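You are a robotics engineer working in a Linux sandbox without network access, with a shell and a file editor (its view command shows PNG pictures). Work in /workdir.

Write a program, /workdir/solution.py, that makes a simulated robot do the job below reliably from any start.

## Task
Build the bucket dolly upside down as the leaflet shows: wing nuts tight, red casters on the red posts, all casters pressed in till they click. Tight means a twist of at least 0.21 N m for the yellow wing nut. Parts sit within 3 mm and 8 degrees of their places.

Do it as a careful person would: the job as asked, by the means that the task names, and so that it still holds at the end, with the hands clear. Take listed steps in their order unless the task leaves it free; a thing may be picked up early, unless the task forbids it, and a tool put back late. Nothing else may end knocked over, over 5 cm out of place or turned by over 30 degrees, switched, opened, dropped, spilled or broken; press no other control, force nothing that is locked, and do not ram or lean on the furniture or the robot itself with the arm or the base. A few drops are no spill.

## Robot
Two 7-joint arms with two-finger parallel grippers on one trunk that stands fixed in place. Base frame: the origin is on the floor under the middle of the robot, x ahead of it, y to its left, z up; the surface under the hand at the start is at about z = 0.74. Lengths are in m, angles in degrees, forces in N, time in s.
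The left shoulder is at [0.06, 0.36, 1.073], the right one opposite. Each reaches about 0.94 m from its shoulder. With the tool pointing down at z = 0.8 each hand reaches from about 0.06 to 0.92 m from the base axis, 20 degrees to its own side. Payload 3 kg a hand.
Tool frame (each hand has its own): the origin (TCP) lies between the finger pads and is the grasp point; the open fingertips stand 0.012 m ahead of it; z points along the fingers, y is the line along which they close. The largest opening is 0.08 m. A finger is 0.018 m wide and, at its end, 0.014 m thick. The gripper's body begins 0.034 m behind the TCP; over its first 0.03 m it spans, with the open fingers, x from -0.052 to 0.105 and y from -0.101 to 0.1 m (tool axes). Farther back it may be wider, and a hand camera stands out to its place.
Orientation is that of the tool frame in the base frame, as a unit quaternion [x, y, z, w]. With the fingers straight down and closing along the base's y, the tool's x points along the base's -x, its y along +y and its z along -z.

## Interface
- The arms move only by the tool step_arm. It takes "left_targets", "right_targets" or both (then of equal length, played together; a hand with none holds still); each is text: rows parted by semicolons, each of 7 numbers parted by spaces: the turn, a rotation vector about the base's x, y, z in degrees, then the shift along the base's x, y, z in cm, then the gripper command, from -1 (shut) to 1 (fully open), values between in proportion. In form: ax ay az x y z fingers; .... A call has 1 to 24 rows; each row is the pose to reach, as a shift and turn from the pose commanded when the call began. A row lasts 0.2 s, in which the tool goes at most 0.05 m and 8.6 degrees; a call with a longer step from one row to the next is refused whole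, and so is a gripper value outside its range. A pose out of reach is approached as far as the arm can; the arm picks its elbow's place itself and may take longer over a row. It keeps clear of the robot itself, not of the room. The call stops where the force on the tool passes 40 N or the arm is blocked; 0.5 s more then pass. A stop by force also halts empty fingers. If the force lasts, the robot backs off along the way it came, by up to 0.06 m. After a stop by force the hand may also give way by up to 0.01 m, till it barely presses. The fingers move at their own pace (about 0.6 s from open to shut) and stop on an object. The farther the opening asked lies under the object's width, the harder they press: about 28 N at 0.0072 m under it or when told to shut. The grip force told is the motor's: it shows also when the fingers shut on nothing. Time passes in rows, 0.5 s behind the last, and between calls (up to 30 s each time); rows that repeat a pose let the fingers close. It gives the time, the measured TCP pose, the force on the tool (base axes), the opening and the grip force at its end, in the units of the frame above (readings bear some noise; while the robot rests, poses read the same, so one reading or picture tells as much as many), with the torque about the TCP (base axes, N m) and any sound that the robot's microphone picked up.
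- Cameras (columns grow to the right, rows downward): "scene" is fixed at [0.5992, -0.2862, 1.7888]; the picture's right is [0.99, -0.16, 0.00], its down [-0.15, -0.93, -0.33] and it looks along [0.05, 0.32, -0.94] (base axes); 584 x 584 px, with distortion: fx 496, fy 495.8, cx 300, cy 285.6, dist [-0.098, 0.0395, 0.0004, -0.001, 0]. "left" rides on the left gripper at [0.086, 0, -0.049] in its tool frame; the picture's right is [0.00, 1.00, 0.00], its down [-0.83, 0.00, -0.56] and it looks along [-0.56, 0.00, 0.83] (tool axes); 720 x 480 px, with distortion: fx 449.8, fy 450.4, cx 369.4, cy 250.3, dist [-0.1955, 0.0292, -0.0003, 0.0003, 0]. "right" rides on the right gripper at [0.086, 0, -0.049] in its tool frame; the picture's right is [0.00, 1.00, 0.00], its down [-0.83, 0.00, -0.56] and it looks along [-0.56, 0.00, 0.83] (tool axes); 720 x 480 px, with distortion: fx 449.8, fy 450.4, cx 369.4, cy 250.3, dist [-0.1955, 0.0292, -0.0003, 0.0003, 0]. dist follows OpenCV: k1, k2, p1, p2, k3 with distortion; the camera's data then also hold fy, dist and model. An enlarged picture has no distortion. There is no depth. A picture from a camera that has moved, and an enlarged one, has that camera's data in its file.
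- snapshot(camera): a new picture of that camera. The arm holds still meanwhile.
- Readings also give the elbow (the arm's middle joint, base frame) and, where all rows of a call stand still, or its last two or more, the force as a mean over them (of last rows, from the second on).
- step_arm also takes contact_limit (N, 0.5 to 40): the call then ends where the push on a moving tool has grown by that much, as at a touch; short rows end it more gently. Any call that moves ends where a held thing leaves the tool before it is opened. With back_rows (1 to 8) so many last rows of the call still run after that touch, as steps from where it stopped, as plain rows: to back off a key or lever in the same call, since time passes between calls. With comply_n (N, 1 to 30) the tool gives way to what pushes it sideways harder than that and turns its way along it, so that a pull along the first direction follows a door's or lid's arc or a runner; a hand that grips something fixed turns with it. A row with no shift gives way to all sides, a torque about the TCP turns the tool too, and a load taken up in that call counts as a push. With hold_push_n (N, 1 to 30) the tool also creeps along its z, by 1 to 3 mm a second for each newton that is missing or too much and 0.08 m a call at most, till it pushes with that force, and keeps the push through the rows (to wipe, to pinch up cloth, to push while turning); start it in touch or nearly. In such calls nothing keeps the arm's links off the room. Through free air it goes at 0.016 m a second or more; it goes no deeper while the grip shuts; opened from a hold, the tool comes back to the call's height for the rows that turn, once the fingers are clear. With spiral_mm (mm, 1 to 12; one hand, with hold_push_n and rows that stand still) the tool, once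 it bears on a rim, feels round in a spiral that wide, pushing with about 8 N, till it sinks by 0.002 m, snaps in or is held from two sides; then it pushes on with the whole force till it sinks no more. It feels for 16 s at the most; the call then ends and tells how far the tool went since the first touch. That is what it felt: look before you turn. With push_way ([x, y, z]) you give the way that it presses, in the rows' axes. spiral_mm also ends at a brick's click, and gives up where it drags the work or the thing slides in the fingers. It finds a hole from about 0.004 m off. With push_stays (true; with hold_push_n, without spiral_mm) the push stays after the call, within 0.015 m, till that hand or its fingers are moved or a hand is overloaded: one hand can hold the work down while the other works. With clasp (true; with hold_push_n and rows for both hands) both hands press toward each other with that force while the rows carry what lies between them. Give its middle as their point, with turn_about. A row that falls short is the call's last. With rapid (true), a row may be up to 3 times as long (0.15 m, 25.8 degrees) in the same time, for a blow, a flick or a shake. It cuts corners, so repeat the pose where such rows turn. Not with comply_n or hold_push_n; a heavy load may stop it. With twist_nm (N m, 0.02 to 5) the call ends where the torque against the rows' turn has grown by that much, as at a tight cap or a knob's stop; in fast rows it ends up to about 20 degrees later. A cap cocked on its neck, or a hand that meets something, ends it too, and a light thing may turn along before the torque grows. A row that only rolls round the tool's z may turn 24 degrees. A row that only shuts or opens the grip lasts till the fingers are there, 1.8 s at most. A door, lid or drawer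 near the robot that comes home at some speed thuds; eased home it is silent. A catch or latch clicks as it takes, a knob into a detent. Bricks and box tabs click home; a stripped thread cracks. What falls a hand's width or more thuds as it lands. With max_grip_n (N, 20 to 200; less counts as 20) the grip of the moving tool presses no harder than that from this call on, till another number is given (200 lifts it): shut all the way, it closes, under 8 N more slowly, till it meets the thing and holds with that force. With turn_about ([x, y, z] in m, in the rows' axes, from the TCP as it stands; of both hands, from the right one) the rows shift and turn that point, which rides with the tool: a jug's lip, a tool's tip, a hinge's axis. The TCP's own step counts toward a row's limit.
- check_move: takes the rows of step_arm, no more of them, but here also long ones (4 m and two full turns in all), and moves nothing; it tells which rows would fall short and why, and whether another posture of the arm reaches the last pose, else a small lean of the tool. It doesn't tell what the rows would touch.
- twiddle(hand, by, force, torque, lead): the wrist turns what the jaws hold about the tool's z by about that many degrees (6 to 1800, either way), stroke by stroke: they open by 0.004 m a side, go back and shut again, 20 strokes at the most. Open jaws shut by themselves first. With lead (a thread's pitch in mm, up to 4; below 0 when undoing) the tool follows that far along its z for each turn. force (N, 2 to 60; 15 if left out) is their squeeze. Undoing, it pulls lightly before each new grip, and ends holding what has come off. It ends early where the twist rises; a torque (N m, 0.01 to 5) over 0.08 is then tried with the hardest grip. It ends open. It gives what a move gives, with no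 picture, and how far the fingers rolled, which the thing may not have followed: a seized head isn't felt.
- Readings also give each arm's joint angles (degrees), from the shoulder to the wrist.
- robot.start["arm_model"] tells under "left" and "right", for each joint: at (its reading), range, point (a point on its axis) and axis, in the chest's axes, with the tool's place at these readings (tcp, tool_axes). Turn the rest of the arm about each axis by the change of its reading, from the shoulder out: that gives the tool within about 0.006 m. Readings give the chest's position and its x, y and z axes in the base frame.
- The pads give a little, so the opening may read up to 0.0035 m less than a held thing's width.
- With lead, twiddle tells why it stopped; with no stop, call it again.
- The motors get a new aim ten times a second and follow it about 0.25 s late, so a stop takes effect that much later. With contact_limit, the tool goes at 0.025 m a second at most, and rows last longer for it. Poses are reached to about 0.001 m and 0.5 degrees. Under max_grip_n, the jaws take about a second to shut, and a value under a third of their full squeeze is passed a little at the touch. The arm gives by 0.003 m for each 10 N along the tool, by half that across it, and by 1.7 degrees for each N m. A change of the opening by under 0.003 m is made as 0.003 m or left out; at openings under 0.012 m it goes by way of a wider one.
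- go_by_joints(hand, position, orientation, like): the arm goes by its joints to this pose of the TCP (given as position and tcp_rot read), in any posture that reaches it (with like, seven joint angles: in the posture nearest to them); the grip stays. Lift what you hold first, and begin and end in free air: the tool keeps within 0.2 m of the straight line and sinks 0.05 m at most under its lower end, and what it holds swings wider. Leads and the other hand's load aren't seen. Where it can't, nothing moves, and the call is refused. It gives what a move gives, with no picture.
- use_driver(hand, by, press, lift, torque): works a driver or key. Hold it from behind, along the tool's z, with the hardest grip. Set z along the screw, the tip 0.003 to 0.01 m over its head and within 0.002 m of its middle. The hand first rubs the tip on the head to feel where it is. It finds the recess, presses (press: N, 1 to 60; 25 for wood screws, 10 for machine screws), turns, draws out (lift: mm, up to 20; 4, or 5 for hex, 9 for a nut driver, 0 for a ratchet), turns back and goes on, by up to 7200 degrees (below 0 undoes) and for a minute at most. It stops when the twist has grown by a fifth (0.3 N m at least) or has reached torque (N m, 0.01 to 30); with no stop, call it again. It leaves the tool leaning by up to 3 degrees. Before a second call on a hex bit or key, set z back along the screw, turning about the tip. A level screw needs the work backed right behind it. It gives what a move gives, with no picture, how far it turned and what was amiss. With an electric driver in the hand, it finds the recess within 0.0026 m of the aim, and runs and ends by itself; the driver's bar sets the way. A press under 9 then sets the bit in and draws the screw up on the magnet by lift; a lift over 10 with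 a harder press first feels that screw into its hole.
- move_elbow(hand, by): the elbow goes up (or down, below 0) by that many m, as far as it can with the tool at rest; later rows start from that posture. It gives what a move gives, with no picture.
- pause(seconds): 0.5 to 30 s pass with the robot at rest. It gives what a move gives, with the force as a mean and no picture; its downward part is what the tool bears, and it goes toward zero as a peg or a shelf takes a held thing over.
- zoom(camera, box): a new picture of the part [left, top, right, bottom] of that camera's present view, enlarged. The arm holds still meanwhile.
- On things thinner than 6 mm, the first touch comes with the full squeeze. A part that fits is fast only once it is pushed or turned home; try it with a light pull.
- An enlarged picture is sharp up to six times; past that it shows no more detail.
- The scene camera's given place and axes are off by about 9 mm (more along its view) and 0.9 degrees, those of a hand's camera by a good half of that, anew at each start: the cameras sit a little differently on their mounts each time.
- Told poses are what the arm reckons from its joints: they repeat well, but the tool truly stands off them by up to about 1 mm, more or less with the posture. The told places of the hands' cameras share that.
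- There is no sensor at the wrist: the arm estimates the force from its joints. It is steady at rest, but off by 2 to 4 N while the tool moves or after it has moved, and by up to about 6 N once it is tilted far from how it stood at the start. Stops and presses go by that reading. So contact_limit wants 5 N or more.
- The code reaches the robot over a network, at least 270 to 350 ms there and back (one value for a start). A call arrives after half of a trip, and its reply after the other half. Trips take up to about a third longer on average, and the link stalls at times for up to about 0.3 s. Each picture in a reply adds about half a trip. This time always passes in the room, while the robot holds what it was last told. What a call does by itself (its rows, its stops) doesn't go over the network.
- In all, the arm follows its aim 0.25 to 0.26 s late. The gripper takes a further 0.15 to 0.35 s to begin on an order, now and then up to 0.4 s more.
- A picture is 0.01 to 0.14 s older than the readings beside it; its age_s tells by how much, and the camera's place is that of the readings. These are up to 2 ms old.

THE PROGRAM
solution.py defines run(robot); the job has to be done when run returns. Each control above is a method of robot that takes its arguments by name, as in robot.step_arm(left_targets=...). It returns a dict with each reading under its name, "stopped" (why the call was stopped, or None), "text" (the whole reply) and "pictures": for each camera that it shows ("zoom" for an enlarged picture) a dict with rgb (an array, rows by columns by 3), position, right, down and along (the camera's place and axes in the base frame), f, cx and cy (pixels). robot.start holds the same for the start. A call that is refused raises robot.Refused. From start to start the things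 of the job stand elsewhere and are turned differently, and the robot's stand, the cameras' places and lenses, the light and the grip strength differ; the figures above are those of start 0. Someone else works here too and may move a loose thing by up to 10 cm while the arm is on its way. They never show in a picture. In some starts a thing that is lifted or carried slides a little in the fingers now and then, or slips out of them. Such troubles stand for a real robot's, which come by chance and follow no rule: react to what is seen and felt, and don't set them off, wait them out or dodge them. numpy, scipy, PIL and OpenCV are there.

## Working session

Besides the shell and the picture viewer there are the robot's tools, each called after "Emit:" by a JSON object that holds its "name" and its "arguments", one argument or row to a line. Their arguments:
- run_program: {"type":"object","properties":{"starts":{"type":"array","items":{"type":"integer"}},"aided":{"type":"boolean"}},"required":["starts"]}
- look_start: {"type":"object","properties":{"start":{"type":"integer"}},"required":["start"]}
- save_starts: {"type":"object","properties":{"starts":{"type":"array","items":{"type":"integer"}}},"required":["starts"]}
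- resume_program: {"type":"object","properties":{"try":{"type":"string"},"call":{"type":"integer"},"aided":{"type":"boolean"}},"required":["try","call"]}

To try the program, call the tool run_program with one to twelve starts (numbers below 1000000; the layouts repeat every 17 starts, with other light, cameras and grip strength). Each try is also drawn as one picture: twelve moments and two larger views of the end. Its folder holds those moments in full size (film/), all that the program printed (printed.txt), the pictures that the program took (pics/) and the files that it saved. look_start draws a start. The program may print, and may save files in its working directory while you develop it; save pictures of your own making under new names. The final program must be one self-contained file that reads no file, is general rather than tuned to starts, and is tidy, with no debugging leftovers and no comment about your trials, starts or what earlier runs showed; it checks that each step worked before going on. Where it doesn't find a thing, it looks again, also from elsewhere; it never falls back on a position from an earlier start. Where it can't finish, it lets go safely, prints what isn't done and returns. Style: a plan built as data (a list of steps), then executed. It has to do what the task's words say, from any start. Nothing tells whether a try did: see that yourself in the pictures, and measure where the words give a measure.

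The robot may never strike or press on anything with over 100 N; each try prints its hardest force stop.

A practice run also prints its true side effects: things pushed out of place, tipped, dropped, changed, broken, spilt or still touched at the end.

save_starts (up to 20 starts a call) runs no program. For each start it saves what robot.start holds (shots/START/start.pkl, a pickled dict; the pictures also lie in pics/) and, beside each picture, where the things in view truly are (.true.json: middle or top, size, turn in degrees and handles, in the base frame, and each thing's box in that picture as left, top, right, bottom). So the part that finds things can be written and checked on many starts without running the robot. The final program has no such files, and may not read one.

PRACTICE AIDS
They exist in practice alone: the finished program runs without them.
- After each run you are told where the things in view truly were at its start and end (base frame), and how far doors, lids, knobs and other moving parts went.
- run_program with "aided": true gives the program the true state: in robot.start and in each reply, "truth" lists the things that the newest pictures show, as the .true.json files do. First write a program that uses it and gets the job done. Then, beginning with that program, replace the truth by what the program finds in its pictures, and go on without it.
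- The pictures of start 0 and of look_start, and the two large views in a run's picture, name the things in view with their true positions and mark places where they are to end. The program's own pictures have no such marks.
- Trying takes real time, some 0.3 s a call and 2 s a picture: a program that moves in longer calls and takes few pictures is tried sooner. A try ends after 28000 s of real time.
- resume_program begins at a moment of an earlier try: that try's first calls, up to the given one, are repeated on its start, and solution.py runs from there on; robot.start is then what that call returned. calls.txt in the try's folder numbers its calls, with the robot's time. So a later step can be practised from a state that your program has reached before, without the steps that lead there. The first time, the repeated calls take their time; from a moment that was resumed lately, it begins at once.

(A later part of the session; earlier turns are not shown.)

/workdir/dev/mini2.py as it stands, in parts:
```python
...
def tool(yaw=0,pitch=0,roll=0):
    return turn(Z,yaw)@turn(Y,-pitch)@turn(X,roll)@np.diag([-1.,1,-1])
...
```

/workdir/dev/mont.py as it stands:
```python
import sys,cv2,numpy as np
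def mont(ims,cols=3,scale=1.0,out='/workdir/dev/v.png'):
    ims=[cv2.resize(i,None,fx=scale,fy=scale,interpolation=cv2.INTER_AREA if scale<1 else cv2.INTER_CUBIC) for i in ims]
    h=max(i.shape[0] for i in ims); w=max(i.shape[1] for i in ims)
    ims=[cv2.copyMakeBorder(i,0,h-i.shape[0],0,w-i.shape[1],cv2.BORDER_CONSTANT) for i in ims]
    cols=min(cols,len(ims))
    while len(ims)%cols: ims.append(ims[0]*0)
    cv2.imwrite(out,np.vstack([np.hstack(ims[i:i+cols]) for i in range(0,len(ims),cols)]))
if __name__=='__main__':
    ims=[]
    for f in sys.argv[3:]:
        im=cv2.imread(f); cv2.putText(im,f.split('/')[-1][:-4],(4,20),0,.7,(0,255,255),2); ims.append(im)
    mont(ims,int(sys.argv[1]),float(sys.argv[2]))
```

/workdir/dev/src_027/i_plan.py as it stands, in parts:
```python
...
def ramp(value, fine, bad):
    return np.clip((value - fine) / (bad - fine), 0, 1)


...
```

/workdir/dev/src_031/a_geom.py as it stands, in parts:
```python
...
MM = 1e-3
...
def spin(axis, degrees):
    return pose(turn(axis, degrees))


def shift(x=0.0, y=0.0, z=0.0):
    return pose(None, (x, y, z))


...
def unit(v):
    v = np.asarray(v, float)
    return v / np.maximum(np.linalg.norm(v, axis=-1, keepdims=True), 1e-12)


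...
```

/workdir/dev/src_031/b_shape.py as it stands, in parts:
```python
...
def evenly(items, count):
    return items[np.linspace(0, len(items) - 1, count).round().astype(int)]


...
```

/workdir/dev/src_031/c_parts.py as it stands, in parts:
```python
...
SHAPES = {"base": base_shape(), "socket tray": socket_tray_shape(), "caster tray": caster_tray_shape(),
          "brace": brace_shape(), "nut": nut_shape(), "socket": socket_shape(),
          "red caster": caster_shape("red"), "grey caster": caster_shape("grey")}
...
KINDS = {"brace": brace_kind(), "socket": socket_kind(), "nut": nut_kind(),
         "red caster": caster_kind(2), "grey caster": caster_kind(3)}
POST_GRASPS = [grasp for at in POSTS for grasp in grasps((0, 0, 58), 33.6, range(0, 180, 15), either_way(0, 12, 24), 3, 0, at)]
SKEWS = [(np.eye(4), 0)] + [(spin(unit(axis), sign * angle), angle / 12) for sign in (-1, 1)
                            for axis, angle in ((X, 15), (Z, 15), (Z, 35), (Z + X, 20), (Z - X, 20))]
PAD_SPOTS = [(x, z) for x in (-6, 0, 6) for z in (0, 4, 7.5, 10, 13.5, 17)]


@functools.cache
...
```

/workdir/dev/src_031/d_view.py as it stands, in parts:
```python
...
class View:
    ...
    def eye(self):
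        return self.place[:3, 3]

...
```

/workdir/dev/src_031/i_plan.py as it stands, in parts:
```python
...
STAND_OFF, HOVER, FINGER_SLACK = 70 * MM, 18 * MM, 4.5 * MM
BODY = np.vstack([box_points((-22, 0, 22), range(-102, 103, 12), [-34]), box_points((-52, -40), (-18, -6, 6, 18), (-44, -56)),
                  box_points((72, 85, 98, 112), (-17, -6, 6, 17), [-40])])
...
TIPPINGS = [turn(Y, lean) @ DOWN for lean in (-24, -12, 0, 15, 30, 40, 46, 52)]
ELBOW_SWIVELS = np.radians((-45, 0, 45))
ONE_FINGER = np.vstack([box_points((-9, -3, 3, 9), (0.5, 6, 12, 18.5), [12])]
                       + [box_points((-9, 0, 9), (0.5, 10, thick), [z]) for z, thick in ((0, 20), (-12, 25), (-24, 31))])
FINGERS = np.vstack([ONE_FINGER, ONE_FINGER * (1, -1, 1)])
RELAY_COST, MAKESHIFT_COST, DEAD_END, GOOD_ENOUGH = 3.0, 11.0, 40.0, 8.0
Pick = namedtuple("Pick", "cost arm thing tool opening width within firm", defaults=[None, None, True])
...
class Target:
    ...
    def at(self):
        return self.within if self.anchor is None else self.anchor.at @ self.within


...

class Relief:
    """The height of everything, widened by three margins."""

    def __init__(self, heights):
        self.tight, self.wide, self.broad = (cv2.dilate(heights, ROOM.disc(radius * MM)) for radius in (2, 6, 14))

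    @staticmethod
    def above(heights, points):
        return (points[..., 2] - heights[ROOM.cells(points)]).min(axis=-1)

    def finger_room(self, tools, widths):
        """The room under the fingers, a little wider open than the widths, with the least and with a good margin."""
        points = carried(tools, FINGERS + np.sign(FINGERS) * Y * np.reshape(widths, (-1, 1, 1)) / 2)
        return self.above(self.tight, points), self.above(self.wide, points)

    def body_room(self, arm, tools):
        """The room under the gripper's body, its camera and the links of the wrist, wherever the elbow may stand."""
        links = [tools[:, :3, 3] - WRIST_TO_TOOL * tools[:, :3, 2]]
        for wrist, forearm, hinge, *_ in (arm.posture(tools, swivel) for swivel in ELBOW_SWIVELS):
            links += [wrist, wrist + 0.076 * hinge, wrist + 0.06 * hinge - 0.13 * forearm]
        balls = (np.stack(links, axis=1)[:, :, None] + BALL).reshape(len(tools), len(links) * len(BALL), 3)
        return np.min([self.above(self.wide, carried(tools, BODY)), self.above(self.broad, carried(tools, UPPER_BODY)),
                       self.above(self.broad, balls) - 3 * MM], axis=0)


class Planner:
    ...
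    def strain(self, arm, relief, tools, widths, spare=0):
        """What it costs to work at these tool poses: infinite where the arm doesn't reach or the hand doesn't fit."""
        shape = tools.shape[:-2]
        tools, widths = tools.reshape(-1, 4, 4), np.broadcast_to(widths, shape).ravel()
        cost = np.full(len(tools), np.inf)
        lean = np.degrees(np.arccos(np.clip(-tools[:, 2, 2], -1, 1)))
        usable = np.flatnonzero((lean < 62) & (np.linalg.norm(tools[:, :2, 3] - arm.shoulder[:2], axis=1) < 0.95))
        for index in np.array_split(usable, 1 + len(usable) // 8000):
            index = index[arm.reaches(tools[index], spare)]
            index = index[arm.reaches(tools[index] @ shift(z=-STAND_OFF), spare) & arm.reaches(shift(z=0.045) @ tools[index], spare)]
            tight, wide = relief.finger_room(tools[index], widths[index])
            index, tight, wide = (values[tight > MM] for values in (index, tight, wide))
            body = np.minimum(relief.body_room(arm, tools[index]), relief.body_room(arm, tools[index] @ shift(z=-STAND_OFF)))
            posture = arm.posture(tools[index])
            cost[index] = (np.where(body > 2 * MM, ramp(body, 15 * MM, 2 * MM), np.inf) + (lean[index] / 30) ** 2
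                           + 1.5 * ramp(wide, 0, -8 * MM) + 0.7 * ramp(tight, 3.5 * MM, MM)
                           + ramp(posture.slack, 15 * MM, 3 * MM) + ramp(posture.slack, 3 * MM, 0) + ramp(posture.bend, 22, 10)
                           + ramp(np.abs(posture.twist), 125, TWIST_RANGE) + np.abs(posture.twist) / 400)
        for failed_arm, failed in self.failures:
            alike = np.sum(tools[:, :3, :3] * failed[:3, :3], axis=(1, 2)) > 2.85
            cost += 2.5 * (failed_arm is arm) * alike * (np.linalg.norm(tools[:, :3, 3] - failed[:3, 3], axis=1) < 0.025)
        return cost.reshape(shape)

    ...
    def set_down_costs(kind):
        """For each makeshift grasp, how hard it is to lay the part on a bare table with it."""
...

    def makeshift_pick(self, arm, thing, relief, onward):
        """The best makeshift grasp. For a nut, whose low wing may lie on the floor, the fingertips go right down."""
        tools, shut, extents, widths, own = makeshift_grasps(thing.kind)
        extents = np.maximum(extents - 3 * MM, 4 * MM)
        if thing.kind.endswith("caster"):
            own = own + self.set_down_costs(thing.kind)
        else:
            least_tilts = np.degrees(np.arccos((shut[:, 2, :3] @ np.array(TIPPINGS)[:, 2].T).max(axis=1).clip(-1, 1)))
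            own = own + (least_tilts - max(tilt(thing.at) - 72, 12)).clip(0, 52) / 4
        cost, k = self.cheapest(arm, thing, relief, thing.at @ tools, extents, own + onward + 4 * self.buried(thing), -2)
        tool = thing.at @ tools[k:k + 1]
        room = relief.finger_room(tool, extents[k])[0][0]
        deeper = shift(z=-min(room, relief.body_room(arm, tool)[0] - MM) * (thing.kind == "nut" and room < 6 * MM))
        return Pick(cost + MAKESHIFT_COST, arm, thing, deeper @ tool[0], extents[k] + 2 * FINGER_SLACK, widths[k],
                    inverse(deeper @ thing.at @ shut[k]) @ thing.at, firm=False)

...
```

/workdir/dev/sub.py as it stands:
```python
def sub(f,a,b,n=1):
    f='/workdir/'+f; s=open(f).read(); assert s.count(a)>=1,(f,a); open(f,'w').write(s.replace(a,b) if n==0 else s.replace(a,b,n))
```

```bash
cd /workdir; cat dev/t22.py | head -40; sed -n 1,30p dev/t25.py; cat dev/common.py | head -50; ls runs/032_start218/st | sort -n | tail -3; ls runs/032_start209/st | sort -n | tail -3
```

```text
from common import *
from t18 import Fake
def world_at(run,call):
    s=state(run,call); w=World(); names={x.name:x for x in SEATS}
    w.base = Thing("base", s["base"]); w.trays = [Thing(*t) for t in s["trays"]]; w.loose = [Thing(*t) for t in s["loose"]]
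    for n, at in s["built"]: w.built[names[n]] = Seated(names[n].kind, w.base.at @ at, w.base)
    w.table, w.bulky = (np.unpackbits(m)[:np.prod(ROOM.size)].reshape(ROOM.size) for m in s["maps"][:2]); w.ground = np.float32(s["maps"][2]) + np.float32(TABLE)
    return w
if __name__=='__main__':
  ims=[]
  for call in (180,186,192,231,237,275):
    w=world_at('020_start5',call); v=callview('020_start5',call); a=Arm(Fake,'left'); a.pose=v.told@inverse(CAMERA_IN_TOOL); a.width=.05
    w.base.at=pose(turn(Z,-177),(.683,-.098,.7393)); w.block_view(v,w.base.core,w.base.shape.radius,a.fingers())
    print(call,'share',share_in_sight(w.base,v),edge_tally(w.base.shape,w.base.at,v))
    ims.append(overlay(v,[(w.base.shape,w.base.at)]+[(t.shape,t.at) for s,t in w.built.items() if s in SOCKET_SEATS],1,False))
    for s,t in w.built.items():
        if s in SOCKET_SEATS and w.in_sight(t,v,a.fingers())>.1:
            home=w.base.at@s.at; at=fit(t.shape,home,[v],COARSE,spread(.02,(3,3,1))); print('   ',s.name,round(w.in_sight(t,v,a.fingers()),2),((at-home)[:3,3]*1e3).round(1),round(likeness(t.shape,at,v),2),np.round(edge_tally(t.shape,at,v)))
  mont(ims,3,.9)
from t13 import *
import io,contextlib
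MODE=os.environ.get('MODE','')
def simc(W):
    arms=[Arm(Fake,'left'),Arm(Fake,'right')]
    for a in arms: a.pose=a.parking
    P=Planner(W,arms); out=[]; n=0; tot=0
    for seats in((),[],CASTER_SEATS):
        if seats==[]:
            m=P.base_shift(); out.append(f'  shift {m}')
            if m is not None: W.base.at=shift(*m)@W.base.at
        if seats:
            W.loose=[x for x in W.loose if x.kind.endswith('caster')]
            for s in BRACE_SEATS+NUT_SEATS+SOCKET_SEATS: W.built[s]=Seated(s.kind,W.base.at@s.at,W.base)
        for _ in range(16):
            todo=[s for s in seats if s not in W.built]
            P.outlooks.clear(); cand=[x for x in W.loose if (x.kind in {s.kind for s in todo} if seats else P.remoteness(x.core)>FAR)]
            if not cand: break
            t=time.time()
            try:
                p=P.choose_pick(cand); a=p.arm
                for o in arms: o.pose=o.parking
                W.loose.remove(p.thing); load=Load(a,p.thing.kind,p.within,p.width,p.firm); a.pose=shift(z=.035)@p.tool
                q=P.choose_place(load,bool(seats)); a.pose=q.tool@shift(z=-STAND_OFF); n+=1
            except Trouble as e: out.append(f'  TROUBLE {e}'); break
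            s=q.target.seat; at=q.tool@load.within
            if s in todo and s.kind==load.kind: W.built[s]=Seated(load.kind,at,W.base)
            else: W.loose.append(Thing(load.kind,at))
            out.append(f"  {a.name[0]} {load.kind[:4]} t{tilt(p.thing.at):.0f} w{p.width*1e3:.0f} c{p.cost:.1f} {td(a,p.tool)} -> {s.name}{'' if s in W.built else '*'}{'LR' if s is LAST_RESORT else ''} c{q.cost:.1f} t{tilt(at):.0f} {td(a,q.tool)} {time.time()-t:.0f}s")
    return out,n,[s.name for s in CASTER_SEATS if s not in W.built]
import pickle,glob,os,sys,time
for _f in sorted(glob.glob(os.environ.get('SRC','/workdir/src')+'/[a-j]_*.py')): exec(compile(open(_f).read(),_f,'exec'))
from mont import mont
class Cam0:
    def __init__(s): s.cast=np.zeros(2); s.mount=np.eye(4); s.shake=ARM_ERROR
def loadview(path,cam):
    p=pickle.load(open(path+'.pkl','rb')); p['rgb']=cv2.imread(path+'.png')[:,:,::-1].copy()
    v=View(p,cam); v.meta=p; v.name=path.split('/')[-1]; return v
def overlay(v,items,scale=2,crop=True,found=None):
    im=cv2.resize(v.rgb[:,:,::-1],None,fx=scale,fy=scale,interpolation=cv2.INTER_CUBIC); allp=[]
    for sh,at in items:
        i,o=sh.seen_edges(apply(inverse(at),v.eye)); P=apply(at,sh.points[i])
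        px=(v.pixels(P)+.5)*scale-.5; ok=v.inside(px/scale)
        allp.append(px[ok])
        for p in px[ok]: cv2.circle(im,(int(p[0]*16),int(p[1]*16)),12,(0,255,0),-1,cv2.LINE_AA,4)
    if crop and sum(len(a) for a in allp):
        a=np.vstack(allp); lo=np.maximum(a.min(0)-25,0).astype(int); hi=(a.max(0)+25).astype(int); im=im[lo[1]:hi[1],lo[0]:hi[0]]
    return np.ascontiguousarray(im)
def fitsize(im,w=580,h=440):
    s=min(w/im.shape[1],h/im.shape[0]); return cv2.resize(im,None,fx=s,fy=s,interpolation=cv2.INTER_AREA if s<1 else cv2.INTER_CUBIC)
np.set_printoptions(precision=4,suppress=True,linewidth=200)
def basepose(t): return pose(turn(Z,t['yaw']),[*t['centre'][:2],.74])@shift(0,-.0128,0)
CAL=[12,12,10,8,6,5,4,4,3,3,2,2,1.5,1.5]
def dataset(d):
    class D: pass
    D.cams={k:Camera(k,ARM_ERROR) for k in 'lrs'}
    D.v={os.path.basename(f)[:-4]:None for f in glob.glob(d+'/*.pkl')}
    for n in D.v: D.v[n]=loadview(d+'/'+n,D.cams[n[0] if n[1] in 'bt' and n[0] in 'lr' else 's'])
    D.truth=D.v['full'].meta['truth']; return D
def desc(T): return f"{(T[:3,3]*1000).round(1)} yaw {heading(T[:3,0]):.2f}"
def fk(m,q):
    T=np.eye(4); out=[]
    for p,a,at,v in zip(m['point'],m['axis'],m['at'],q):
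        p=np.array(p)+[0,0,1.073]; out.append((apply(T,p),T[:3,:3]@a)); T=T@shift(*p)@spin(unit(a),v-at)@shift(*-p)
    return out,T@pose(np.array(m['tool_axes']).T,np.array(m['tcp'])+[0,0,1.073])
import json
def runview(path,cam):
    j=json.load(open(path+'.json')); j['rgb']=cv2.imread(path+'.png')[:,:,::-1].copy()
    if 'fx' in j and 'f' not in j: j['f']=j['fx']
    return View(j,cam)
import gzip,re
def picfile(run,call):
    L=[l.split() for l in open(f'/workdir/runs/{run}/calls.txt')]; k=[int(l[0]) for l in L if l[-1] in('snapshot','zoom')]
    F=sorted(f[:-4] for f in glob.glob(f'/workdir/runs/{run}/pics/*.png') if not os.path.basename(f).startswith('000'))
    M=[int(m) for m in re.findall(r'#(\d+) (?:snapshot|zoom)',open(f'/workdir/runs/{run}/log.txt').read())]
    return F[len(F)-len(M)+M.index(call)]
def state(run,call):
    n=max(int(os.path.basename(f)[:-3]) for f in glob.glob(f'/workdir/runs/{run}/st/*.gz') if int(os.path.basename(f)[:-3])<=call)
    return pickle.load(gzip.open(f'/workdir/runs/{run}/st/{n}.gz'))
def callview(run,call):
334.gz
347.gz
361.gz
356.gz
370.gz
384.gz
```

```bash
cd /workdir; cat src/d_view.py src/e_fit.py src/f_search.py
```

```text
# ---------------------------------------------------------------- pictures

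def soft(value, width):
    return np.clip(0.5 + value / (2 * width), 0, 1)


class View:
    """One picture with its camera. The mount is the camera's true place within its told one."""

    def __init__(self, picture, camera):
        self.camera = camera
        axes = Rotation.from_matrix(np.array([picture[k] for k in ("right", "down", "along")]).T).as_matrix()
        self.told = pose(axes, picture["position"])
        self.f = np.array([picture["f"], picture.get("fy", picture["f"])])
        self.centre = np.array([picture["cx"], picture["cy"]]) - 0.5
        self.dist = np.array(picture.get("dist", np.zeros(5)), float)
        self.rgb = np.asarray(picture["rgb"])
        self.size = np.array(self.rgb.shape[1::-1])
        self.smooth = cv2.GaussianBlur(self.rgb.astype(np.float32), (0, 0), 0.8)
        r, g, b = np.log(self.smooth + 10).transpose(2, 0, 1)
        self.tint = np.dstack([r - g, b - g])
        self.blockers = []
        self._colours = None

    @property
    def place(self):
        return self.told @ self.camera.mount

    @property
    def eye(self):
        return self.place[:3, 3]

    def pixels_of_local(self, q):
        xy = q[..., :2] / np.maximum(q[..., 2:], 1e-3)
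        x, y = xy[..., 0], xy[..., 1]
        r2 = np.minimum(x * x + y * y, 2.0)
        k1, k2, p1, p2, k3 = self.dist
        gain = 1 + r2 * (k1 + r2 * (k2 + r2 * k3))
        bent = np.stack([x * gain + 2 * p1 * x * y + p2 * (r2 + 2 * x * x),
                         y * gain + p1 * (r2 + 2 * y * y) + 2 * p2 * x * y], axis=-1)
        return bent * self.f + self.centre

    def pixels(self, points):
        return self.pixels_of_local(apply(inverse(self.place), points))

    def rays(self, pixels):
        matrix = np.array([[self.f[0], 0, self.centre[0]], [0, self.f[1], self.centre[1]], [0, 0, 1]])
        xy = cv2.undistortPointsIter(np.asarray(pixels, float).reshape(-1, 1, 2), matrix, self.dist, None, None,
                                     (cv2.TERM_CRITERIA_COUNT, 30, 0)).reshape(-1, 2)
        return unit(np.c_[xy, np.ones(len(xy))]) @ self.place[:3, :3].T

    def on_level(self, pixels, height):
        rays = self.rays(pixels)
        return self.eye + rays * ((height - self.eye[2]) / np.minimum(rays[:, 2], -1e-3))[:, None]

    def inside(self, pixels, border=2):
        return np.all((pixels >= border) & (pixels <= self.size - 1 - border), axis=-1)

    def shows(self, points):
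        """Which points no blocker hides."""
        free = np.ones(len(points), bool)
        for shape, at in self.blockers:
            free[free] = ~shape.hides(apply(inverse(at), points[free]), apply(inverse(at), self.eye), 1.5 * MM)
        return free

    def pixel_size(self, point):
        return length(point - self.eye) / self.f[0]

    @property
    def colours(self):
        """For each pixel, how much it looks like each of COLOURS (0 to 1)."""
        if self._colours is None:
            warm, cool = (self.tint - np.float32(self.camera.cast)).transpose(2, 0, 1)
            neutral = soft(0.15 - np.abs(warm), 0.05) * soft(cool + 0.2, 0.06) * soft(0.2 - cool, 0.05)
            maps = dict(grey=neutral, white=neutral,
                        red=soft(warm - 0.52, 0.1) * soft(cool + 0.4, 0.1),
                        blue=soft(cool - 0.27, 0.08) * soft(-warm - 0.02, 0.1),
                        yellow=soft(-cool - 0.72, 0.12) * soft(0.42 - warm, 0.08),
                        teal=soft(-warm - 0.3, 0.1) * soft(0.18 - cool, 0.06))
            self._colours = np.dstack([maps[name] for name in COLOURS])
        return self._colours

    def balance(self, points, own_tint, trust):
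        """Learns the camera's colour cast from points whose own tint is known."""
        pixels = self.pixels(points)
        pixels = pixels[self.inside(pixels) & self.shows(points)]
        if len(pixels) > 7:
            miss = np.median(nearest(self.tint, pixels), axis=0) - own_tint - self.camera.cast
            self.camera.cast = self.camera.cast + trust * miss.clip(-0.2, 0.2)
            self._colours = None


def sample(image, pixels):
    """Bilinear values of an image at a (rows, columns, 2) array of pixels."""
    pixels = np.asarray(pixels, np.float32)
    return cv2.remap(image, pixels[..., 0], pixels[..., 1], cv2.INTER_LINEAR, borderMode=cv2.BORDER_REPLICATE)


def nearest(image, pixels):
    u = np.clip(np.rint(pixels[..., 0]), 0, image.shape[1] - 1).astype(int)
    v = np.clip(np.rint(pixels[..., 1]), 0, image.shape[0] - 1).astype(int)
    return image[v, u]


# ---------------------------------------------------------------- fitting shapes to the edges in pictures

Edges = namedtuple("Edges", "view index normal found weight in_frame")


def find_edges(view, shape, at, reach):
    """Looks across each visible edge of the shape, within reach (m), for its match in the picture."""
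    index, outward = shape.seen_edges(apply(inverse(at), view.eye))
    points = apply(at, shape.points[index])
    pixels = view.pixels(points)
    keep = view.inside(pixels, 3)
    in_frame = keep.sum()
    keep[keep] = view.shows(points[keep])
    if keep.sum() < 8:
        return None
    index, outward, points, pixels = index[keep], outward[keep], points[keep], pixels[keep]
    step = view.pixels(points + 0.2 * MM * shape.along[index] @ at[:3, :3].T) - pixels
    along = unit(step)
    normal = np.c_[along[:, 1], -along[:, 0]]
    off = np.sum((view.pixels(points + 0.2 * MM * outward @ at[:3, :3].T) - pixels) * normal, axis=1)
    normal[off < 0] *= -1
    size = view.pixel_size(points.mean(axis=0))
    span = float(np.clip(reach / size, 1.6, 40))
    offsets = np.arange(-int(span) - 3, int(span) + 4)
    line = pixels[:, None] + offsets[None, :, None] * normal[:, None]
    profile = sum(sample(view.smooth, line + k * along[:, None]) for k in (-1.5, 0, 1.5)) / 3
    change = np.linalg.norm(profile[:, 2:] - profile[:, :-2], axis=2)
    strength = change / (0.5 * profile[:, 1:-1].mean(axis=2) + 60)
    peak = (change[:, 1:-1] >= change[:, :-2]) & (change[:, 1:-1] > change[:, 2:])
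    middle = offsets[2:-2]
    own = nearest(view.colours, line[:, :-4])[np.arange(len(index)), :, shape.colour[index]]
    fitting = np.where(outward.any(axis=1)[:, None], 0.35 + 0.65 * own, 1.0)
    merit = peak * np.sqrt(strength[:, 1:-1]) * fitting * np.exp(-0.5 * (middle / (0.7 * span)) ** 2)
    row, best = np.arange(len(index)), merit.argmax(axis=1)
    before, top, after = (change[row, best + k] for k in range(3))
    fine = np.clip(0.5 * (before - after) / np.minimum(before - 2 * top + after, -1e-6), -0.5, 0.5)
    weight = peak[row, best] * np.clip((strength[row, best + 1] - 0.03) / 0.12, 0, 1) * fitting[row, best]
    foreshortening = np.clip(np.linalg.norm(step, axis=1) * size / (0.2 * MM), 0, 1)
    return Edges(view, index, normal, pixels + (middle[best] + fine)[:, None] * normal,
                 np.c_[weight * foreshortening, foreshortening], in_frame)


def edge_misses(edges, points, at):
    """Pixels from each model edge to its match, and their slopes for moves of the thing and of the camera."""
    view = edges.view
    to_camera = inverse(view.place) @ at
    local = apply(to_camera, points)
    pixels = view.pixels_of_local(local)
    slope = np.stack([np.sum((view.pixels_of_local(local + 1e-5 * axis) - pixels) * edges.normal, axis=1)
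                      for axis in np.eye(3)], axis=1) / 1e-5
    own = slope @ to_camera[:3, :3]
    return (np.sum((edges.found - pixels) * edges.normal, axis=1),
            np.c_[np.cross(points, own), own], -np.c_[np.cross(local, slope), slope])


def spread(turn_degrees, shift_mm):
    """How far a pose may be off, about and along each axis."""
    return np.r_[np.radians(turn_degrees) * np.ones(3), np.asarray(shift_mm) * MM * np.ones(3)]


UPRIGHT = spread((0.02, 0.02, 60), 50)
FIXED = spread(0.005, 0.01)
ARM_ERROR = spread(0.06, 0.3)
MOUNT_ERROR = spread(0.8, 8)
COARSE = (6, 5, 4, 3, 2.5, 2, 1.5, 1.2, 1)
FINE = (2, 1.5, 1.2, 1, 0.8)


def fit(shape, at, views, reaches, doubt, axes=None, calibrate=None):
    """Moves the shape onto the edges in the views; with calibrate, that camera's mount is fitted too.

    The doubt holds for the shape's middle, in the given axes (else the base frame's)."""
    frame = expected = pose(axes, apply(at, shape.middle))
    within = inverse(frame) @ at
    points = apply(within, shape.points)
    prior = np.r_[doubt, MOUNT_ERROR] ** -2.0
    for reach in reaches:
        matches = [e for e in (find_edges(v, shape, frame @ within, reach * MM) for v in views) if e is not None]
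        for _ in range(3):
            normal = np.diag(prior)
            pull = -prior * np.r_[six_of(inverse(expected) @ frame), six_of(calibrate.mount if calibrate else pose())]
            for edges in matches:
                miss, by_thing, by_camera = edge_misses(edges, points[edges.index], frame)
                scale = max(0.8, 0.35 * reach * MM / edges.view.pixel_size(frame[:3, 3]))
                weight = edges.weight[:, 0] / (1 + (miss / scale) ** 2) ** 2 / (2 * scale) ** 2
                slopes = np.c_[by_thing, by_camera * (edges.view.camera is calibrate), by_camera]
                h, g = slopes.T @ (slopes * weight[:, None]), slopes.T @ (weight * miss)
                gain = h[:12, 12:] @ np.linalg.inv(h[12:, 12:] + np.diag(edges.view.camera.shake ** -2.0))
                normal += h[:12, :12] - gain @ h[12:, :12]
                pull += g[:12] - gain @ g[12:]
            step = np.linalg.solve(normal, pull)
            frame = frame @ small_motion(step[:6])
            if calibrate:
                calibrate.mount = calibrate.mount @ small_motion(step[6:])
    return frame @ within


def reconcile(shape, poses, views):
    """From a thing's pose as each view of one camera alone gives it, finds that camera's mount and the one true pose."""
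    points, camera = evenly(shape.points, 30), views[0].camera
    pixels = np.array([view.pixels(apply(at, points)) for at, view in zip(poses, views)])

    def placed(values):
        camera.mount = small_motion(values[:6] * MOUNT_ERROR)
        return shift(*values[6:9] * MM) @ poses[0] @ spin(Z, values[9])

    def misses(values):
        at = placed(values)
        return np.r_[(np.array([view.pixels(apply(at, points)) for view in views]) - pixels).ravel() / 3, values[:6]]

    return placed(optimize.least_squares(misses, np.zeros(10)).x)


def edge_tally(shape, at, view, tolerance=0.6):
    """How many of the shape's edge points the picture shows within the tolerance (mm), should show, and frames."""
    size = view.pixel_size(at[:3, 3])
    limit = max(0.9, tolerance * MM / size)
    edges = find_edges(view, shape, at, 2 * limit * size)
    if edges is None:
        return 0.0, 0.0, 0
    miss = edge_misses(edges, shape.points[edges.index], at)[0]
    met = np.minimum(2 * edges.weight[:, 0], edges.weight[:, 1]) * np.exp(-0.5 * (miss / limit) ** 2)
    return met.sum(), edges.weight[:, 1].sum(), edges.in_frame


def match_quality(shape, at, view, tolerance=0.6):
    met, due, framed = edge_tally(shape, at, view, tolerance)
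    return met / max(due, 0.4 * framed) if max(due, 0.4 * framed) > 15 else 0.0


# ---------------------------------------------------------------- searching a picture for a shape

class Grid:
    """Square cells on a level, indexed by x and y."""

    def __init__(self, low, high, step):
        self.low, self.step = np.array(low[:2], float), step
        self.size = tuple(np.ceil((np.array(high[:2]) - self.low) / step).astype(int) + 1)

    def cells(self, points):
        index = np.rint((points[..., :2] - self.low) / self.step).astype(int)
        return np.clip(index[..., 0], 0, self.size[0] - 1), np.clip(index[..., 1], 0, self.size[1] - 1)

    def points(self, height):
        x, y = np.meshgrid(*(self.low[k] + self.step * np.arange(self.size[k]) for k in (0, 1)), indexing="ij")
        return np.dstack([x, y, np.full(x.shape, height)])

    def disc(self, radius):
        return cv2.getStructuringElement(cv2.MORPH_ELLIPSE, (2 * int(round(radius / self.step)) + 1,) * 2)


TABLE = 0.74
ROOM = Grid((0.2, -0.95), (1.3, 0.95), 2 * MM)
SLANTS = 8


def edge_responses(picture):
    """For each of SLANTS directions, how well an edge that runs that way shows at or beside each cell."""
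    slopes = [cv2.Sobel(picture, cv2.CV_32F, *order, scale=0.25) for order in ((0, 1), (1, 0))]
    strongest = np.argmax(slopes[0] ** 2 + slopes[1] ** 2, axis=2)[..., None]
    dx, dy = (np.take_along_axis(slope, strongest, axis=2)[..., 0] for slope in slopes)
    strength = np.clip((np.hypot(dx, dy) / (0.5 * picture.mean(axis=2) + 60) - 0.03) / 0.14, 0, 1)
    across = np.arctan2(dy, dx)
    sharp = [np.float32(strength * np.sin(across - np.pi * k / SLANTS) ** 4) for k in range(SLANTS)]
    return np.array([0.5 * (s + cv2.dilate(s, np.ones((3, 3)))) for s in sharp])


def on_plane(points, eye, level):
    return eye + (points - eye) * ((level - eye[2]) / (points[..., 2:] - eye[2]))


def templates(shape, rotations, cores, eye, level, grid):
    """For the shape at each pose, which map to read at which cell beside its core's: edges, then faces."""
    lines = np.argmax(np.einsum("tij,ti->tj", rotations, eye - cores) @ SIGHT_LINES.T, axis=1)
    used, which = np.unique(lines, return_inverse=True)
    edge, along, face, colour = (np.array(column)[which] for column in zip(*(shape.sight(k) for k in used)))
    turned = rotations.transpose(0, 2, 1)
    edge, face = ((points - shape.core) @ turned + cores[:, None] for points in (edge, face))
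    run = on_plane(edge + MM * along @ turned, eye, level) - on_plane(edge, eye, level)
    slant = np.rint(np.arctan2(run[..., 1], run[..., 0]) * SLANTS / np.pi).astype(int) % SLANTS
    centre = on_plane(cores[:1], eye, level)

    def flat_index(layer, points):
        offset = np.rint((on_plane(points, eye, level) - centre) / grid.step).astype(int)
        return (layer * grid.size[0] + offset[..., 0]) * grid.size[1] + offset[..., 1]

    return flat_index(slant, edge), flat_index(SLANTS + colour, face)


def grouped(cells, side):
    """The cells' indices, square by square."""
    squares = (cells // max(side, 4)) @ (10000, 1)
    return [np.flatnonzero(squares == square) for square in np.unique(squares)]


def candidates(view, shape, rests, floor, centre, span, free, table, count):
    """The likeliest poses of the shape within span of the centre, resting on the floor in one of these ways.

    Its core must lie on a free cell of the room, and what shows beside the table counts for little."""
    step = float(np.clip(shape.radius / 25, MM, 4 * MM))
    rotations = np.array([turn(Z, yaw) @ rest for rest, period in rests
                          for yaw in np.arange(0, period, np.degrees(3 * step / shape.radius))])
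    heights = floor - ((shape.corners - shape.core) @ rotations[:, 2].T).min(axis=0)
    level, border = float(np.median(heights)), 2.5 * shape.radius
    grid = Grid(centre - span - border, centre + span + border, step)
    points = grid.points(level)
    pixels = view.pixels(points)
    framed = view.inside(pixels) * (0.3 + 0.7 * table[ROOM.cells(on_plane(points, view.eye, TABLE))])
    blur = max(0.4 * step / view.pixel_size(centre), 0.1)
    picture = sample(cv2.GaussianBlur(view.smooth, (0, 0), blur), pixels)
    maps = np.float32(np.vstack([edge_responses(picture), nearest(view.colours, pixels).transpose(2, 0, 1)]) * framed)
    window = (int(0.6 * shape.radius / step),) * 2
    likely = ((cv2.blur(maps[SLANTS + shape.solids[0].colour], window) > 0.3) & (free[ROOM.cells(points)] > 0)
              & (cv2.blur(maps[:SLANTS].max(axis=0), (2 * window[0],) * 2) > 0.06)
              & (np.abs(points - centre)[..., :2].max(axis=2) < span))
    cells = np.argwhere(likely)
    if len(rotations) > 400:
        cells = cells[cells.sum(axis=1) % 2 == 0]
    scored = []
    for patch in grouped(cells, 0.07 * length(view.eye - centre) / step):
        spots, flat = points[tuple(cells[patch].T)], cells[patch] @ (grid.size[1], 1)
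        cores = on_plane(spots.mean(axis=0), view.eye, heights[:, None])
        edges, faces = (sum(maps.take(column[:, None] + flat, mode="clip") for column in index.T) / index.shape[1]
                        for index in templates(shape, rotations, cores, view.eye, level, grid))
        scores = edges * (0.2 + 0.8 * faces)
        for part in grouped(cells[patch], shape.radius / step):
            for best in np.argsort(-scores[:, part].max(axis=1))[:20]:
                k = part[scores[best, part].argmax()]
                scored.append((scores[best, k], on_plane(spots[k], view.eye, heights[best]), rotations[best]))
    chosen = []
    for _, core, rotation in sorted(scored, key=lambda entry: -entry[0]):
        at = pose(rotation, core - rotation @ shape.core)
        near = [p for p in chosen if length(apply(p, shape.core) - core) < 0.4 * shape.radius]
        if len(near) < 4 and all(turn_between(p, at) > 25 for p in near):
            chosen.append(at)
        if len(chosen) == count:
            break
    return chosen


def sight_of(shape, at, view):
    return shape.sight(int(np.argmax(SIGHT_LINES @ (apply(inverse(at), view.eye) - shape.middle))))


def colour_match(shape, at, view):
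    """How much the shape's faces have their own colours in the picture."""
    sight = sight_of(shape, at, view)
    points = apply(at, sight.face)
    pixels = view.pixels(points)
    keep = view.inside(pixels) & view.shows(points)
    return float(nearest(view.colours, pixels)[keep, sight.colour[keep]].mean()) if keep.sum() > 2 else 0.8


def likeness(shape, at, view):
    return match_quality(shape, at, view) * min(1.0, 0.3 + colour_match(shape, at, view))


def fit_held(shape, expected, tool, view):
    """The pose of a part in the fingers, where it may have slid or turned from the expected one."""
    def weighed(start, reaches, doubt, bar=0.35, bonus=0.0):
        at = fit(shape, start, [view], reaches, doubt, tool[:3, :3])
        met, due, _ = edge_tally(shape, at, view)
        return met * min(1.0, 0.4 + colour_match(shape, at, view)) - bar * due + bonus - turn_between(at, expected) / 30, at

    def turned(at, axis, angle, drop=0.0):
        return weighed(shift(z=-drop) @ tool @ spin(axis, angle) @ inverse(tool) @ at, COARSE, spread((4, 5, 4), (6, 1, 6)))

    options = [weighed(expected, COARSE[3:], spread((1.5, 2.5, 1.5), (1.2, 0.5, 1.2)), 0.3, 1.5)]
    options += [turned(expected, Y, angle, drop) for angle in either_way(0, 10, 22, 38, 60) for drop in (0, 6 * MM)]
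    for count in (4, 2, 1, 0):
        options.sort(key=lambda option: -option[0])
        if likeness(shape, options[0][1], view) > 0.8:
            break
        if count == 4:
            options += [turned(expected, axis, angle) for axis in (X, Z) for angle in either_way(12, 28)]
        options += [turned(at, axis, angle) for _, at in options[:count] for axis in (X, Y, Z) for angle in (-9, 9)]
    return options[0][1]
```

```bash
cd /workdir/dev; python - <<'EOF'
from sub import sub
s=open('../src/c_parts.py').read()
i=s.index('SKEWS = '); open('../src/c_parts.py','w').write(s[:i])
sub('src/i_plan.py','''class Relief:
''','''def set_down_costs(kind, tools, width):
    """For each hold on a part, how hard it is to lay the part on a bare table with it."""
    costs = [np.full(len(tools), 5.0)]
    for rest in KINDS[kind].set_down:
        up = rest[2] @ tools[:, :3]
        fingers = (up[:, :3] @ FINGERS.T).min(axis=1) - np.abs(up[:, 1]) * width / 2
        room = np.minimum(fingers, (up[:, :3] @ BODY[::2].T).min(axis=1) - 3 * MM) + up[:, 3] - (SHAPES[kind].corners @ rest[2]).min()
        costs.append(np.where(room > 0, (np.degrees(np.arccos(np.clip(-up[:, 2], -1, 1))) / 30) ** 2, np.inf))
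    return np.min(costs, axis=0)


@functools.cache
def makeshift_grasps(kind):
    """Less firm holds for a part that lies awkwardly: at the pads' edges, or askew so that closing turns the part.

    Gives the tool's poses on the part before and after closing, the widths before and after, and the costs."""
    if kind == "red caster":
        return makeshift_grasps("grey caster")
    points, columns = evenly(SHAPES[kind].points, 600), []
    sides = np.array([spin(Y, angle) for angle in range(0, 360, 10)])
    flips = np.array([np.eye(4), spin(Z, 180)])[:, None]
    for span, (x, z) in itertools.product(KINDS[kind].spans, PAD_SPOTS):
        spot = shift(-x * MM, 0, -z * MM)
        square, usable = span.at @ sides @ spot @ flips, True
        onward = [set_down_costs(kind, tools, span.width) * kind.endswith("caster") for tools in square]
        for skew, cost in SKEWS:
            tools = span.at @ sides @ skew @ spot
            u, v, w = np.moveaxis((points - tools[:, None, :3, 3]) @ tools[:, :3, :3], 2, 0)
            between = (np.abs(u) < 10 * MM) & (w < 12.5 * MM)
            low, high = np.where(between, v, 0).min(axis=1), np.where(between, v, 0).max(axis=1)
            if cost == 0:
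                usable = ((high - low < span.width + MM) & (high - low > 0.94 * span.width * (z > 12))
                          & ~((np.abs(u) < 0.025) & (w < -0.03)).any(axis=1))
            tools[:, :3, 3] += (low + high)[:, None] / 2 * tools[:, :3, 1]
            keep = usable & (high - low < 0.073)
            costs = cost + 2 * (z / 10) ** 2 + abs(x) / 8 + 5 * (cost > 0) * ramp((high - low) / span.width, 0.95, 0.88)
            for before, after, later in zip(tools @ flips, square, onward):
                holds = before, after, np.maximum(high - low, span.width), np.full(len(sides), span.width), costs + later
                columns.append([np.float32(column[keep]) for column in holds])
    return [np.concatenate(column) for column in zip(*columns)]


class Relief:
''')
s=open('../src/i_plan.py').read()
i=s.index('    @staticmethod\n    @functools.cache\n    def set_down_costs'); j=s.index('    def makeshift_pick')
s=s[:i]+s[j:]; open('../src/i_plan.py','w').write(s)
sub('src/i_plan.py','''        tools, shut, extents, widths, own = makeshift_grasps(thing.kind)
        extents = np.maximum(extents - 3 * MM, 4 * MM)
        if thing.kind.endswith("caster"):
            own = own + self.set_down_costs(thing.kind)
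        else:
''','''        holds = makeshift_grasps(thing.kind)
        from_above = holds[0][:, :3, 2] @ thing.at[2, :3] < -np.cos(np.radians(MOST_LEAN))
        tools, shut, extents, widths, own = (column[from_above] for column in holds)
        extents = np.maximum(extents - 3 * MM, 4 * MM)
        if not thing.kind.endswith("caster"):
''')
sub('src/i_plan.py','''Pick(cost + MAKESHIFT_COST, arm, thing, deeper @ tool[0], extents[k] + 2 * FINGER_SLACK, widths[k],''','''Pick(cost + MAKESHIFT_COST, arm, thing, deeper @ tool[0], float(extents[k]) + 2 * FINGER_SLACK, float(widths[k]),''')
sub('src/i_plan.py','(lean < 62)','(lean < MOST_LEAN)')
sub('src/i_plan.py','len(usable) // 8000','len(usable) // 2500')
sub('src/i_plan.py','''ELBOW_SWIVELS = np.radians((-45, 0, 45))
''','''SKEWS = [(np.eye(4), 0)] + [(spin(unit(axis), sign * angle), angle / 12) for sign in (-1, 1)
                            for axis, angle in ((X, 15), (Z, 15), (Z, 35), (Z + X, 20), (Z - X, 20))]
PAD_SPOTS = [(x, z) for x in (-6, 0, 6) for z in (0, 4, 7.5, 10, 13.5, 17)]
ELBOW_SWIVELS, MOST_LEAN = np.radians((-45, 0, 45)), 62
''')
EOF
tail -4 ../src/c_parts.py; export OMP_NUM_THREADS=1; python t36.py 032_start218 361; python t36.py 032_start209 384
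```

```text
KINDS = {"brace": brace_kind(), "socket": socket_kind(), "nut": nut_kind(),
         "red caster": caster_kind(2), "grey caster": caster_kind(3)}
POST_GRASPS = [grasp for at in POSTS for grasp in grasps((0, 0, 58), 33.6, range(0, 180, 15), either_way(0, 12, 24), 3, 0, at)]
bare 12
libs 90
import 123 100
    strain 139 -> 149 now 149
    weigh_targets 139 -> 149 now 149
    strain 149 -> 155 now 155
    weigh_targets 149 -> 155 now 155
    strain 184 -> 190 now 190
    weigh_targets 157 -> 190 now 163
    makeshift_pick 190 -> 234 now 234
    makeshift_pick 234 -> 254 now 254
15.336381945587892 False 10.398957252502441 peak 254 254
[('brace', [(46756, 4, 4)], 6), ('socket', [(398288, 4, 4)], 53), ('nut', [(68244, 4, 4)], 9), ('red caster', [(318014, 4, 4)], 42), ('grey caster', [(318014, 4, 4)], 42)] 281 281
bare 12
libs 90
import 123 100
    strain 139 -> 148 now 148
    strain 148 -> 155 now 155
    weigh_targets 139 -> 155 now 155
    strain 184 -> 190 now 190
    weigh_targets 157 -> 190 now 163
    makeshift_pick 190 -> 252 now 252
14.705077215015198 False 14.608067989349365 peak 253 253
[('brace', [(46756, 4, 4)], 6), ('socket', [(398288, 4, 4)], 53), ('nut', [(68244, 4, 4)], 9), ('red caster', [(318014, 4, 4)], 42), ('grey caster', [(318014, 4, 4)], 42)] 280 281
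```

```bash
cd /workdir; f() { n=$(grep -n "TROUBLE $2" runs/032_start$1/log.txt | head -1 | cut -d: -f1); echo "--- $1"; sed -n $((n-$3)),$((n+$4))p runs/032_start$1/log.txt | grep -v "zoom" | cut -c1-190; }; f 211 "the grey" 18 16; f 212 "the looks" 30 14
```

```text
--- 211
== stand the casters in the sockets, red on red [call 435, t 1078, real 2212, cpu 187]
  pick grey caster c8.1 w50/59 r (0.823,-0.389,0.758) lean 30@-74 tw -30 bend 48 sl 48 part [845.9, -422.7, 754.6] yaw -164.9 tilt 89.8 [2s]
  pick grey caster c8.1 w50/59 r (0.823,-0.389,0.758) lean 30@-74 tw -30 bend 48 sl 48 part [845.9, -422.7, 754.6] yaw -164.9 tilt 89.8 [0s]
    #437 snapshot {'camera': 'right'}
  review grey cas:0.84 | base [703.8, -17.6, 741.1] yaw 86.4 tilt 0.0 [0s]
  seen grey caster q 0.84 [846.2, -423.3, 754.3] yaw -164.5 tilt 89.8  hand yaw 104.9
  pick grey caster c7.5 w50/59 r (0.823,-0.390,0.758) lean 30@-75 tw -31 bend 49 sl 47 part [846.2, -423.3, 754.3] yaw -164.5 tilt 89.8 [0s]
    #439 step r 7 {'contact_limit': 8.0}   p [0.8229, -0.3886, 0.7591] yaw 105.6 F [1.5, 2.5, 1.2] Tz -0.02 w 0.0589
    shut w 0.0493 F [1.3, 2.4, 0.5]
  grasped w 0.0493 f 34.8 joints [10.0, 63.0, -11.0, 70.0, -28.0, 46.0, -80.0]
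  place caster 1 c7.6 r (0.557,-0.015,0.854) lean 60@101 tw -97 bend 59 sl 206 t0 [0s]
    #443 snapshot {'camera': 'right'}
  held q 0.87 turn [0.5, -0.1, 0.6] shift [0.5, 0.2, 0.3]  joints [-19.0, 34.0, 45.0, 120.0, 60.0, 42.0, -132.0]
  review socket t:0.63 | base [703.8, -17.6, 741.1] yaw 86.4 tilt 0.0 [0s]
  pin True [703.3, -14.5, 741.1] yaw 86.4 tilt 0.0
  place caster 1 c5.9 r (0.557,-0.012,0.855) lean 60@102 tw -97 bend 60 sl 204 t0 [0s]
    #446 step r 6 {'contact_limit': 8.0} stopped in row 3 (right hand): the force on the tool changed by as much as was asked; the commanded pose now l  p [0.5569, -0.0123, 0.8808] yaw 102.0
    #447 step r 5 {'contact_limit': 8.0} stopped in row 2 (right hand): the force on the tool changed by as much as was asked; the commanded pose now l  p [0.5568, -0.0123, 0.8808] yaw 102.0
  TROUBLE the grey caster doesn't go into its place
== get clear [call 447, t 1112, real 2268, cpu 191]
    shut w 0.0493 F [-0.2, 3.1, 1.3]
== stand the casters in the sockets, red on red [call 449, t 1115, real 2276, cpu 191]
  place caster 1 c6.5 r (0.555,-0.005,0.855) lean 60@72 tw -105 bend 42 sl 245 t0 [0s]
    #451 snapshot {'camera': 'right'}
  held q 0.86 turn [0.3, 0.1, 0.2] shift [-0.0, 0.0, -0.0]  joints [-20.0, 33.0, 54.0, 124.0, 109.0, 19.0, -157.0]
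  review base:0.68 socket t:0.66 | base [703.9, -17.3, 740.8] yaw 84.2 tilt 0.0 [1s]
  pin True [702.7, -16.5, 740.2] yaw 84.2 tilt 0.0
  place caster 1 c5.9 r (0.555,-0.002,0.854) lean 60@70 tw -106 bend 40 sl 244 t0 [0s]
    #454 step r 6 {'contact_limit': 8.0}   p [0.5554, -0.0014, 0.8558] yaw 70.1 F [0.9, 4.3, 1.5] Tz 0.09 w 0.0493
    #457 snapshot {'camera': 'right'}
  review base:0.66 socket t:0.36 grey cas:0.83 | base [703.3, -16.1, 740.2] yaw 84.0 tilt 0.0 [1s]
  seen grey caster q 0.83 [569.4, -1.9, 816.4] yaw 158.7 tilt 0.4  hand yaw 70.1
  sits caster 1 True [0.2, -0.3, 1.2] yaw 74.7 tilt 0.5
== press caster 1 in till it clicks [call 457, t 1131, real 2315, cpu 196]
  pick grey caster c0.6 w0/0 r (0.557,0.003,0.890) lean 0@0 tw 6 bend 42 sl 191 part [569.4, -1.9, 816.4] yaw 158.7 tilt 0.4 [0s]
--- 212
  pick grey caster c7.0 w30/39 r (0.844,-0.198,0.811) lean 45@90 tw 115 bend 68 sl 11 part [844.0, -187.3, 775.4] yaw -89.8 tilt 0.2 [0s]
    #356 step r 7 {'contact_limit': 8.0}   p [0.8437, -0.1986, 0.8103] yaw -90.0 F [2.2, 1.4, -0.7] Tz 0.07 w 0.039
    shut w 0.0304 F [2.1, 0.8, 1.0]
  grasped w 0.0304 f 36.2 joints [-0.0, 72.0, 7.0, 47.0, 43.0, 67.0, 72.0]
  place caster 1 c4.7 r (0.838,0.090,0.849) lean 45@11 tw -87 bend 21 sl 9 t0 [0s]
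    #361 snapshot {'camera': 'right'}
  held q 0.87 turn [-0.2, 0.2, 0.3] shift [0.5, 0.1, 0.3]  joints [26.0, 69.0, 7.0, 50.0, -47.0, 24.0, -128.0]
  review socket t:0.59 red cast:0.74 | base [714.7, 101.3, 738.9] yaw -93.8 tilt 0.0 [1s]
  pin False [714.7, 101.3, 738.9] yaw -93.8 tilt 0.0
    #363 snapshot {'camera': 'right'}
    #365 snapshot {'camera': 'right'}
  held q 0.87 turn [-0.1, 0.0, 0.1] shift [0.1, 0.1, -0.1]  joints [26.0, 69.0, 8.0, 50.0, -48.0, 24.0, -127.0]
  review socket t:0.57 | base [715.2, 100.6, 740.4] yaw -93.8 tilt 0.0 [0s]
  pin False [715.2, 100.6, 740.4] yaw -93.8 tilt 0.0
    #367 snapshot {'camera': 'right'}
    #369 snapshot {'camera': 'right'}
  held q 0.89 turn [0.1, -0.1, -0.0] shift [-0.1, -0.0, 0.0]  joints [26.0, 69.0, 7.0, 50.0, -46.0, 24.0, -129.0]
  review socket t:0.59 | base [715.3, 100.8, 740.4] yaw -93.8 tilt 0.0 [0s]
  pin False [715.3, 100.8, 740.4] yaw -93.8 tilt 0.0
    #371 snapshot {'camera': 'right'}
    #373 snapshot {'camera': 'right'}
  held q 0.88 turn [0.0, 0.0, -0.0] shift [-0.0, -0.0, -0.0]  joints [26.0, 69.0, 8.0, 50.0, -47.0, 24.0, -128.0]
  review socket t:0.58 | base [715.2, 100.8, 740.3] yaw -93.8 tilt 0.0 [0s]
  pin False [715.2, 100.8, 740.3] yaw -93.8 tilt 0.0
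    #375 snapshot {'camera': 'right'}
    #377 snapshot {'camera': 'right'}
  held q 0.88 turn [0.0, 0.0, 0.0] shift [-0.0, -0.0, -0.0]  joints [26.0, 69.0, 8.0, 49.0, -47.0, 24.0, -129.0]
  review socket t:0.57 | base [715.2, 100.9, 740.2] yaw -93.8 tilt 0.0 [0s]
  pin False [715.2, 100.9, 740.2] yaw -93.8 tilt 0.0
    #379 snapshot {'camera': 'right'}
  TROUBLE the looks don't settle on a place for the grey caster
== get clear [call 379, t 945, real 2166, cpu 133]
    shut w 0.0304 F [3.8, 1.6, 0.1]
== stand the casters in the sockets, red on red [call 381, t 949, real 2171, cpu 133]
  place caster 2 c5.8 r (0.755,0.221,0.850) lean 45@26 tw -100 bend 20 sl 5 t0 [0s]
    #383 snapshot {'camera': 'right'}
  held q 0.87 turn [0.0, 0.0, 0.0] shift [-0.1, -0.0, 0.1]  joints [33.0, 72.0, 14.0, 46.0, -48.0, 24.0, -137.0]
  review base:0.75 socket t:0.89 | base [715.0, 100.6, 740.2] yaw -93.9 tilt 0.0 [1s]
  pin False [715.0, 100.6, 740.2] yaw -93.9 tilt 0.0
    #385 step r 6 {'contact_limit': 8.0}   p [0.7555, 0.2213, 0.8528] yaw -153.6 F [0.5, 0.1, 2.1] Tz -0.17 w 0.0304
    #388 snapshot {'camera': 'right'}
  review base:0.77 socket t:0.81 grey cas:0.82 | base [715.8, 100.5, 740.8] yaw -94.0 tilt 0.0 [1s]
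  seen grey caster q 0.82 [766.2, 225.5, 817.0] yaw -153.5 tilt 0.1  hand yaw -153.0
  sits caster 2 True [0.1, -0.1, 1.2] yaw -59.5 tilt 0.1
== stand the casters in the sockets, red on red [call 388, t 964, real 2202, cpu 136]
```

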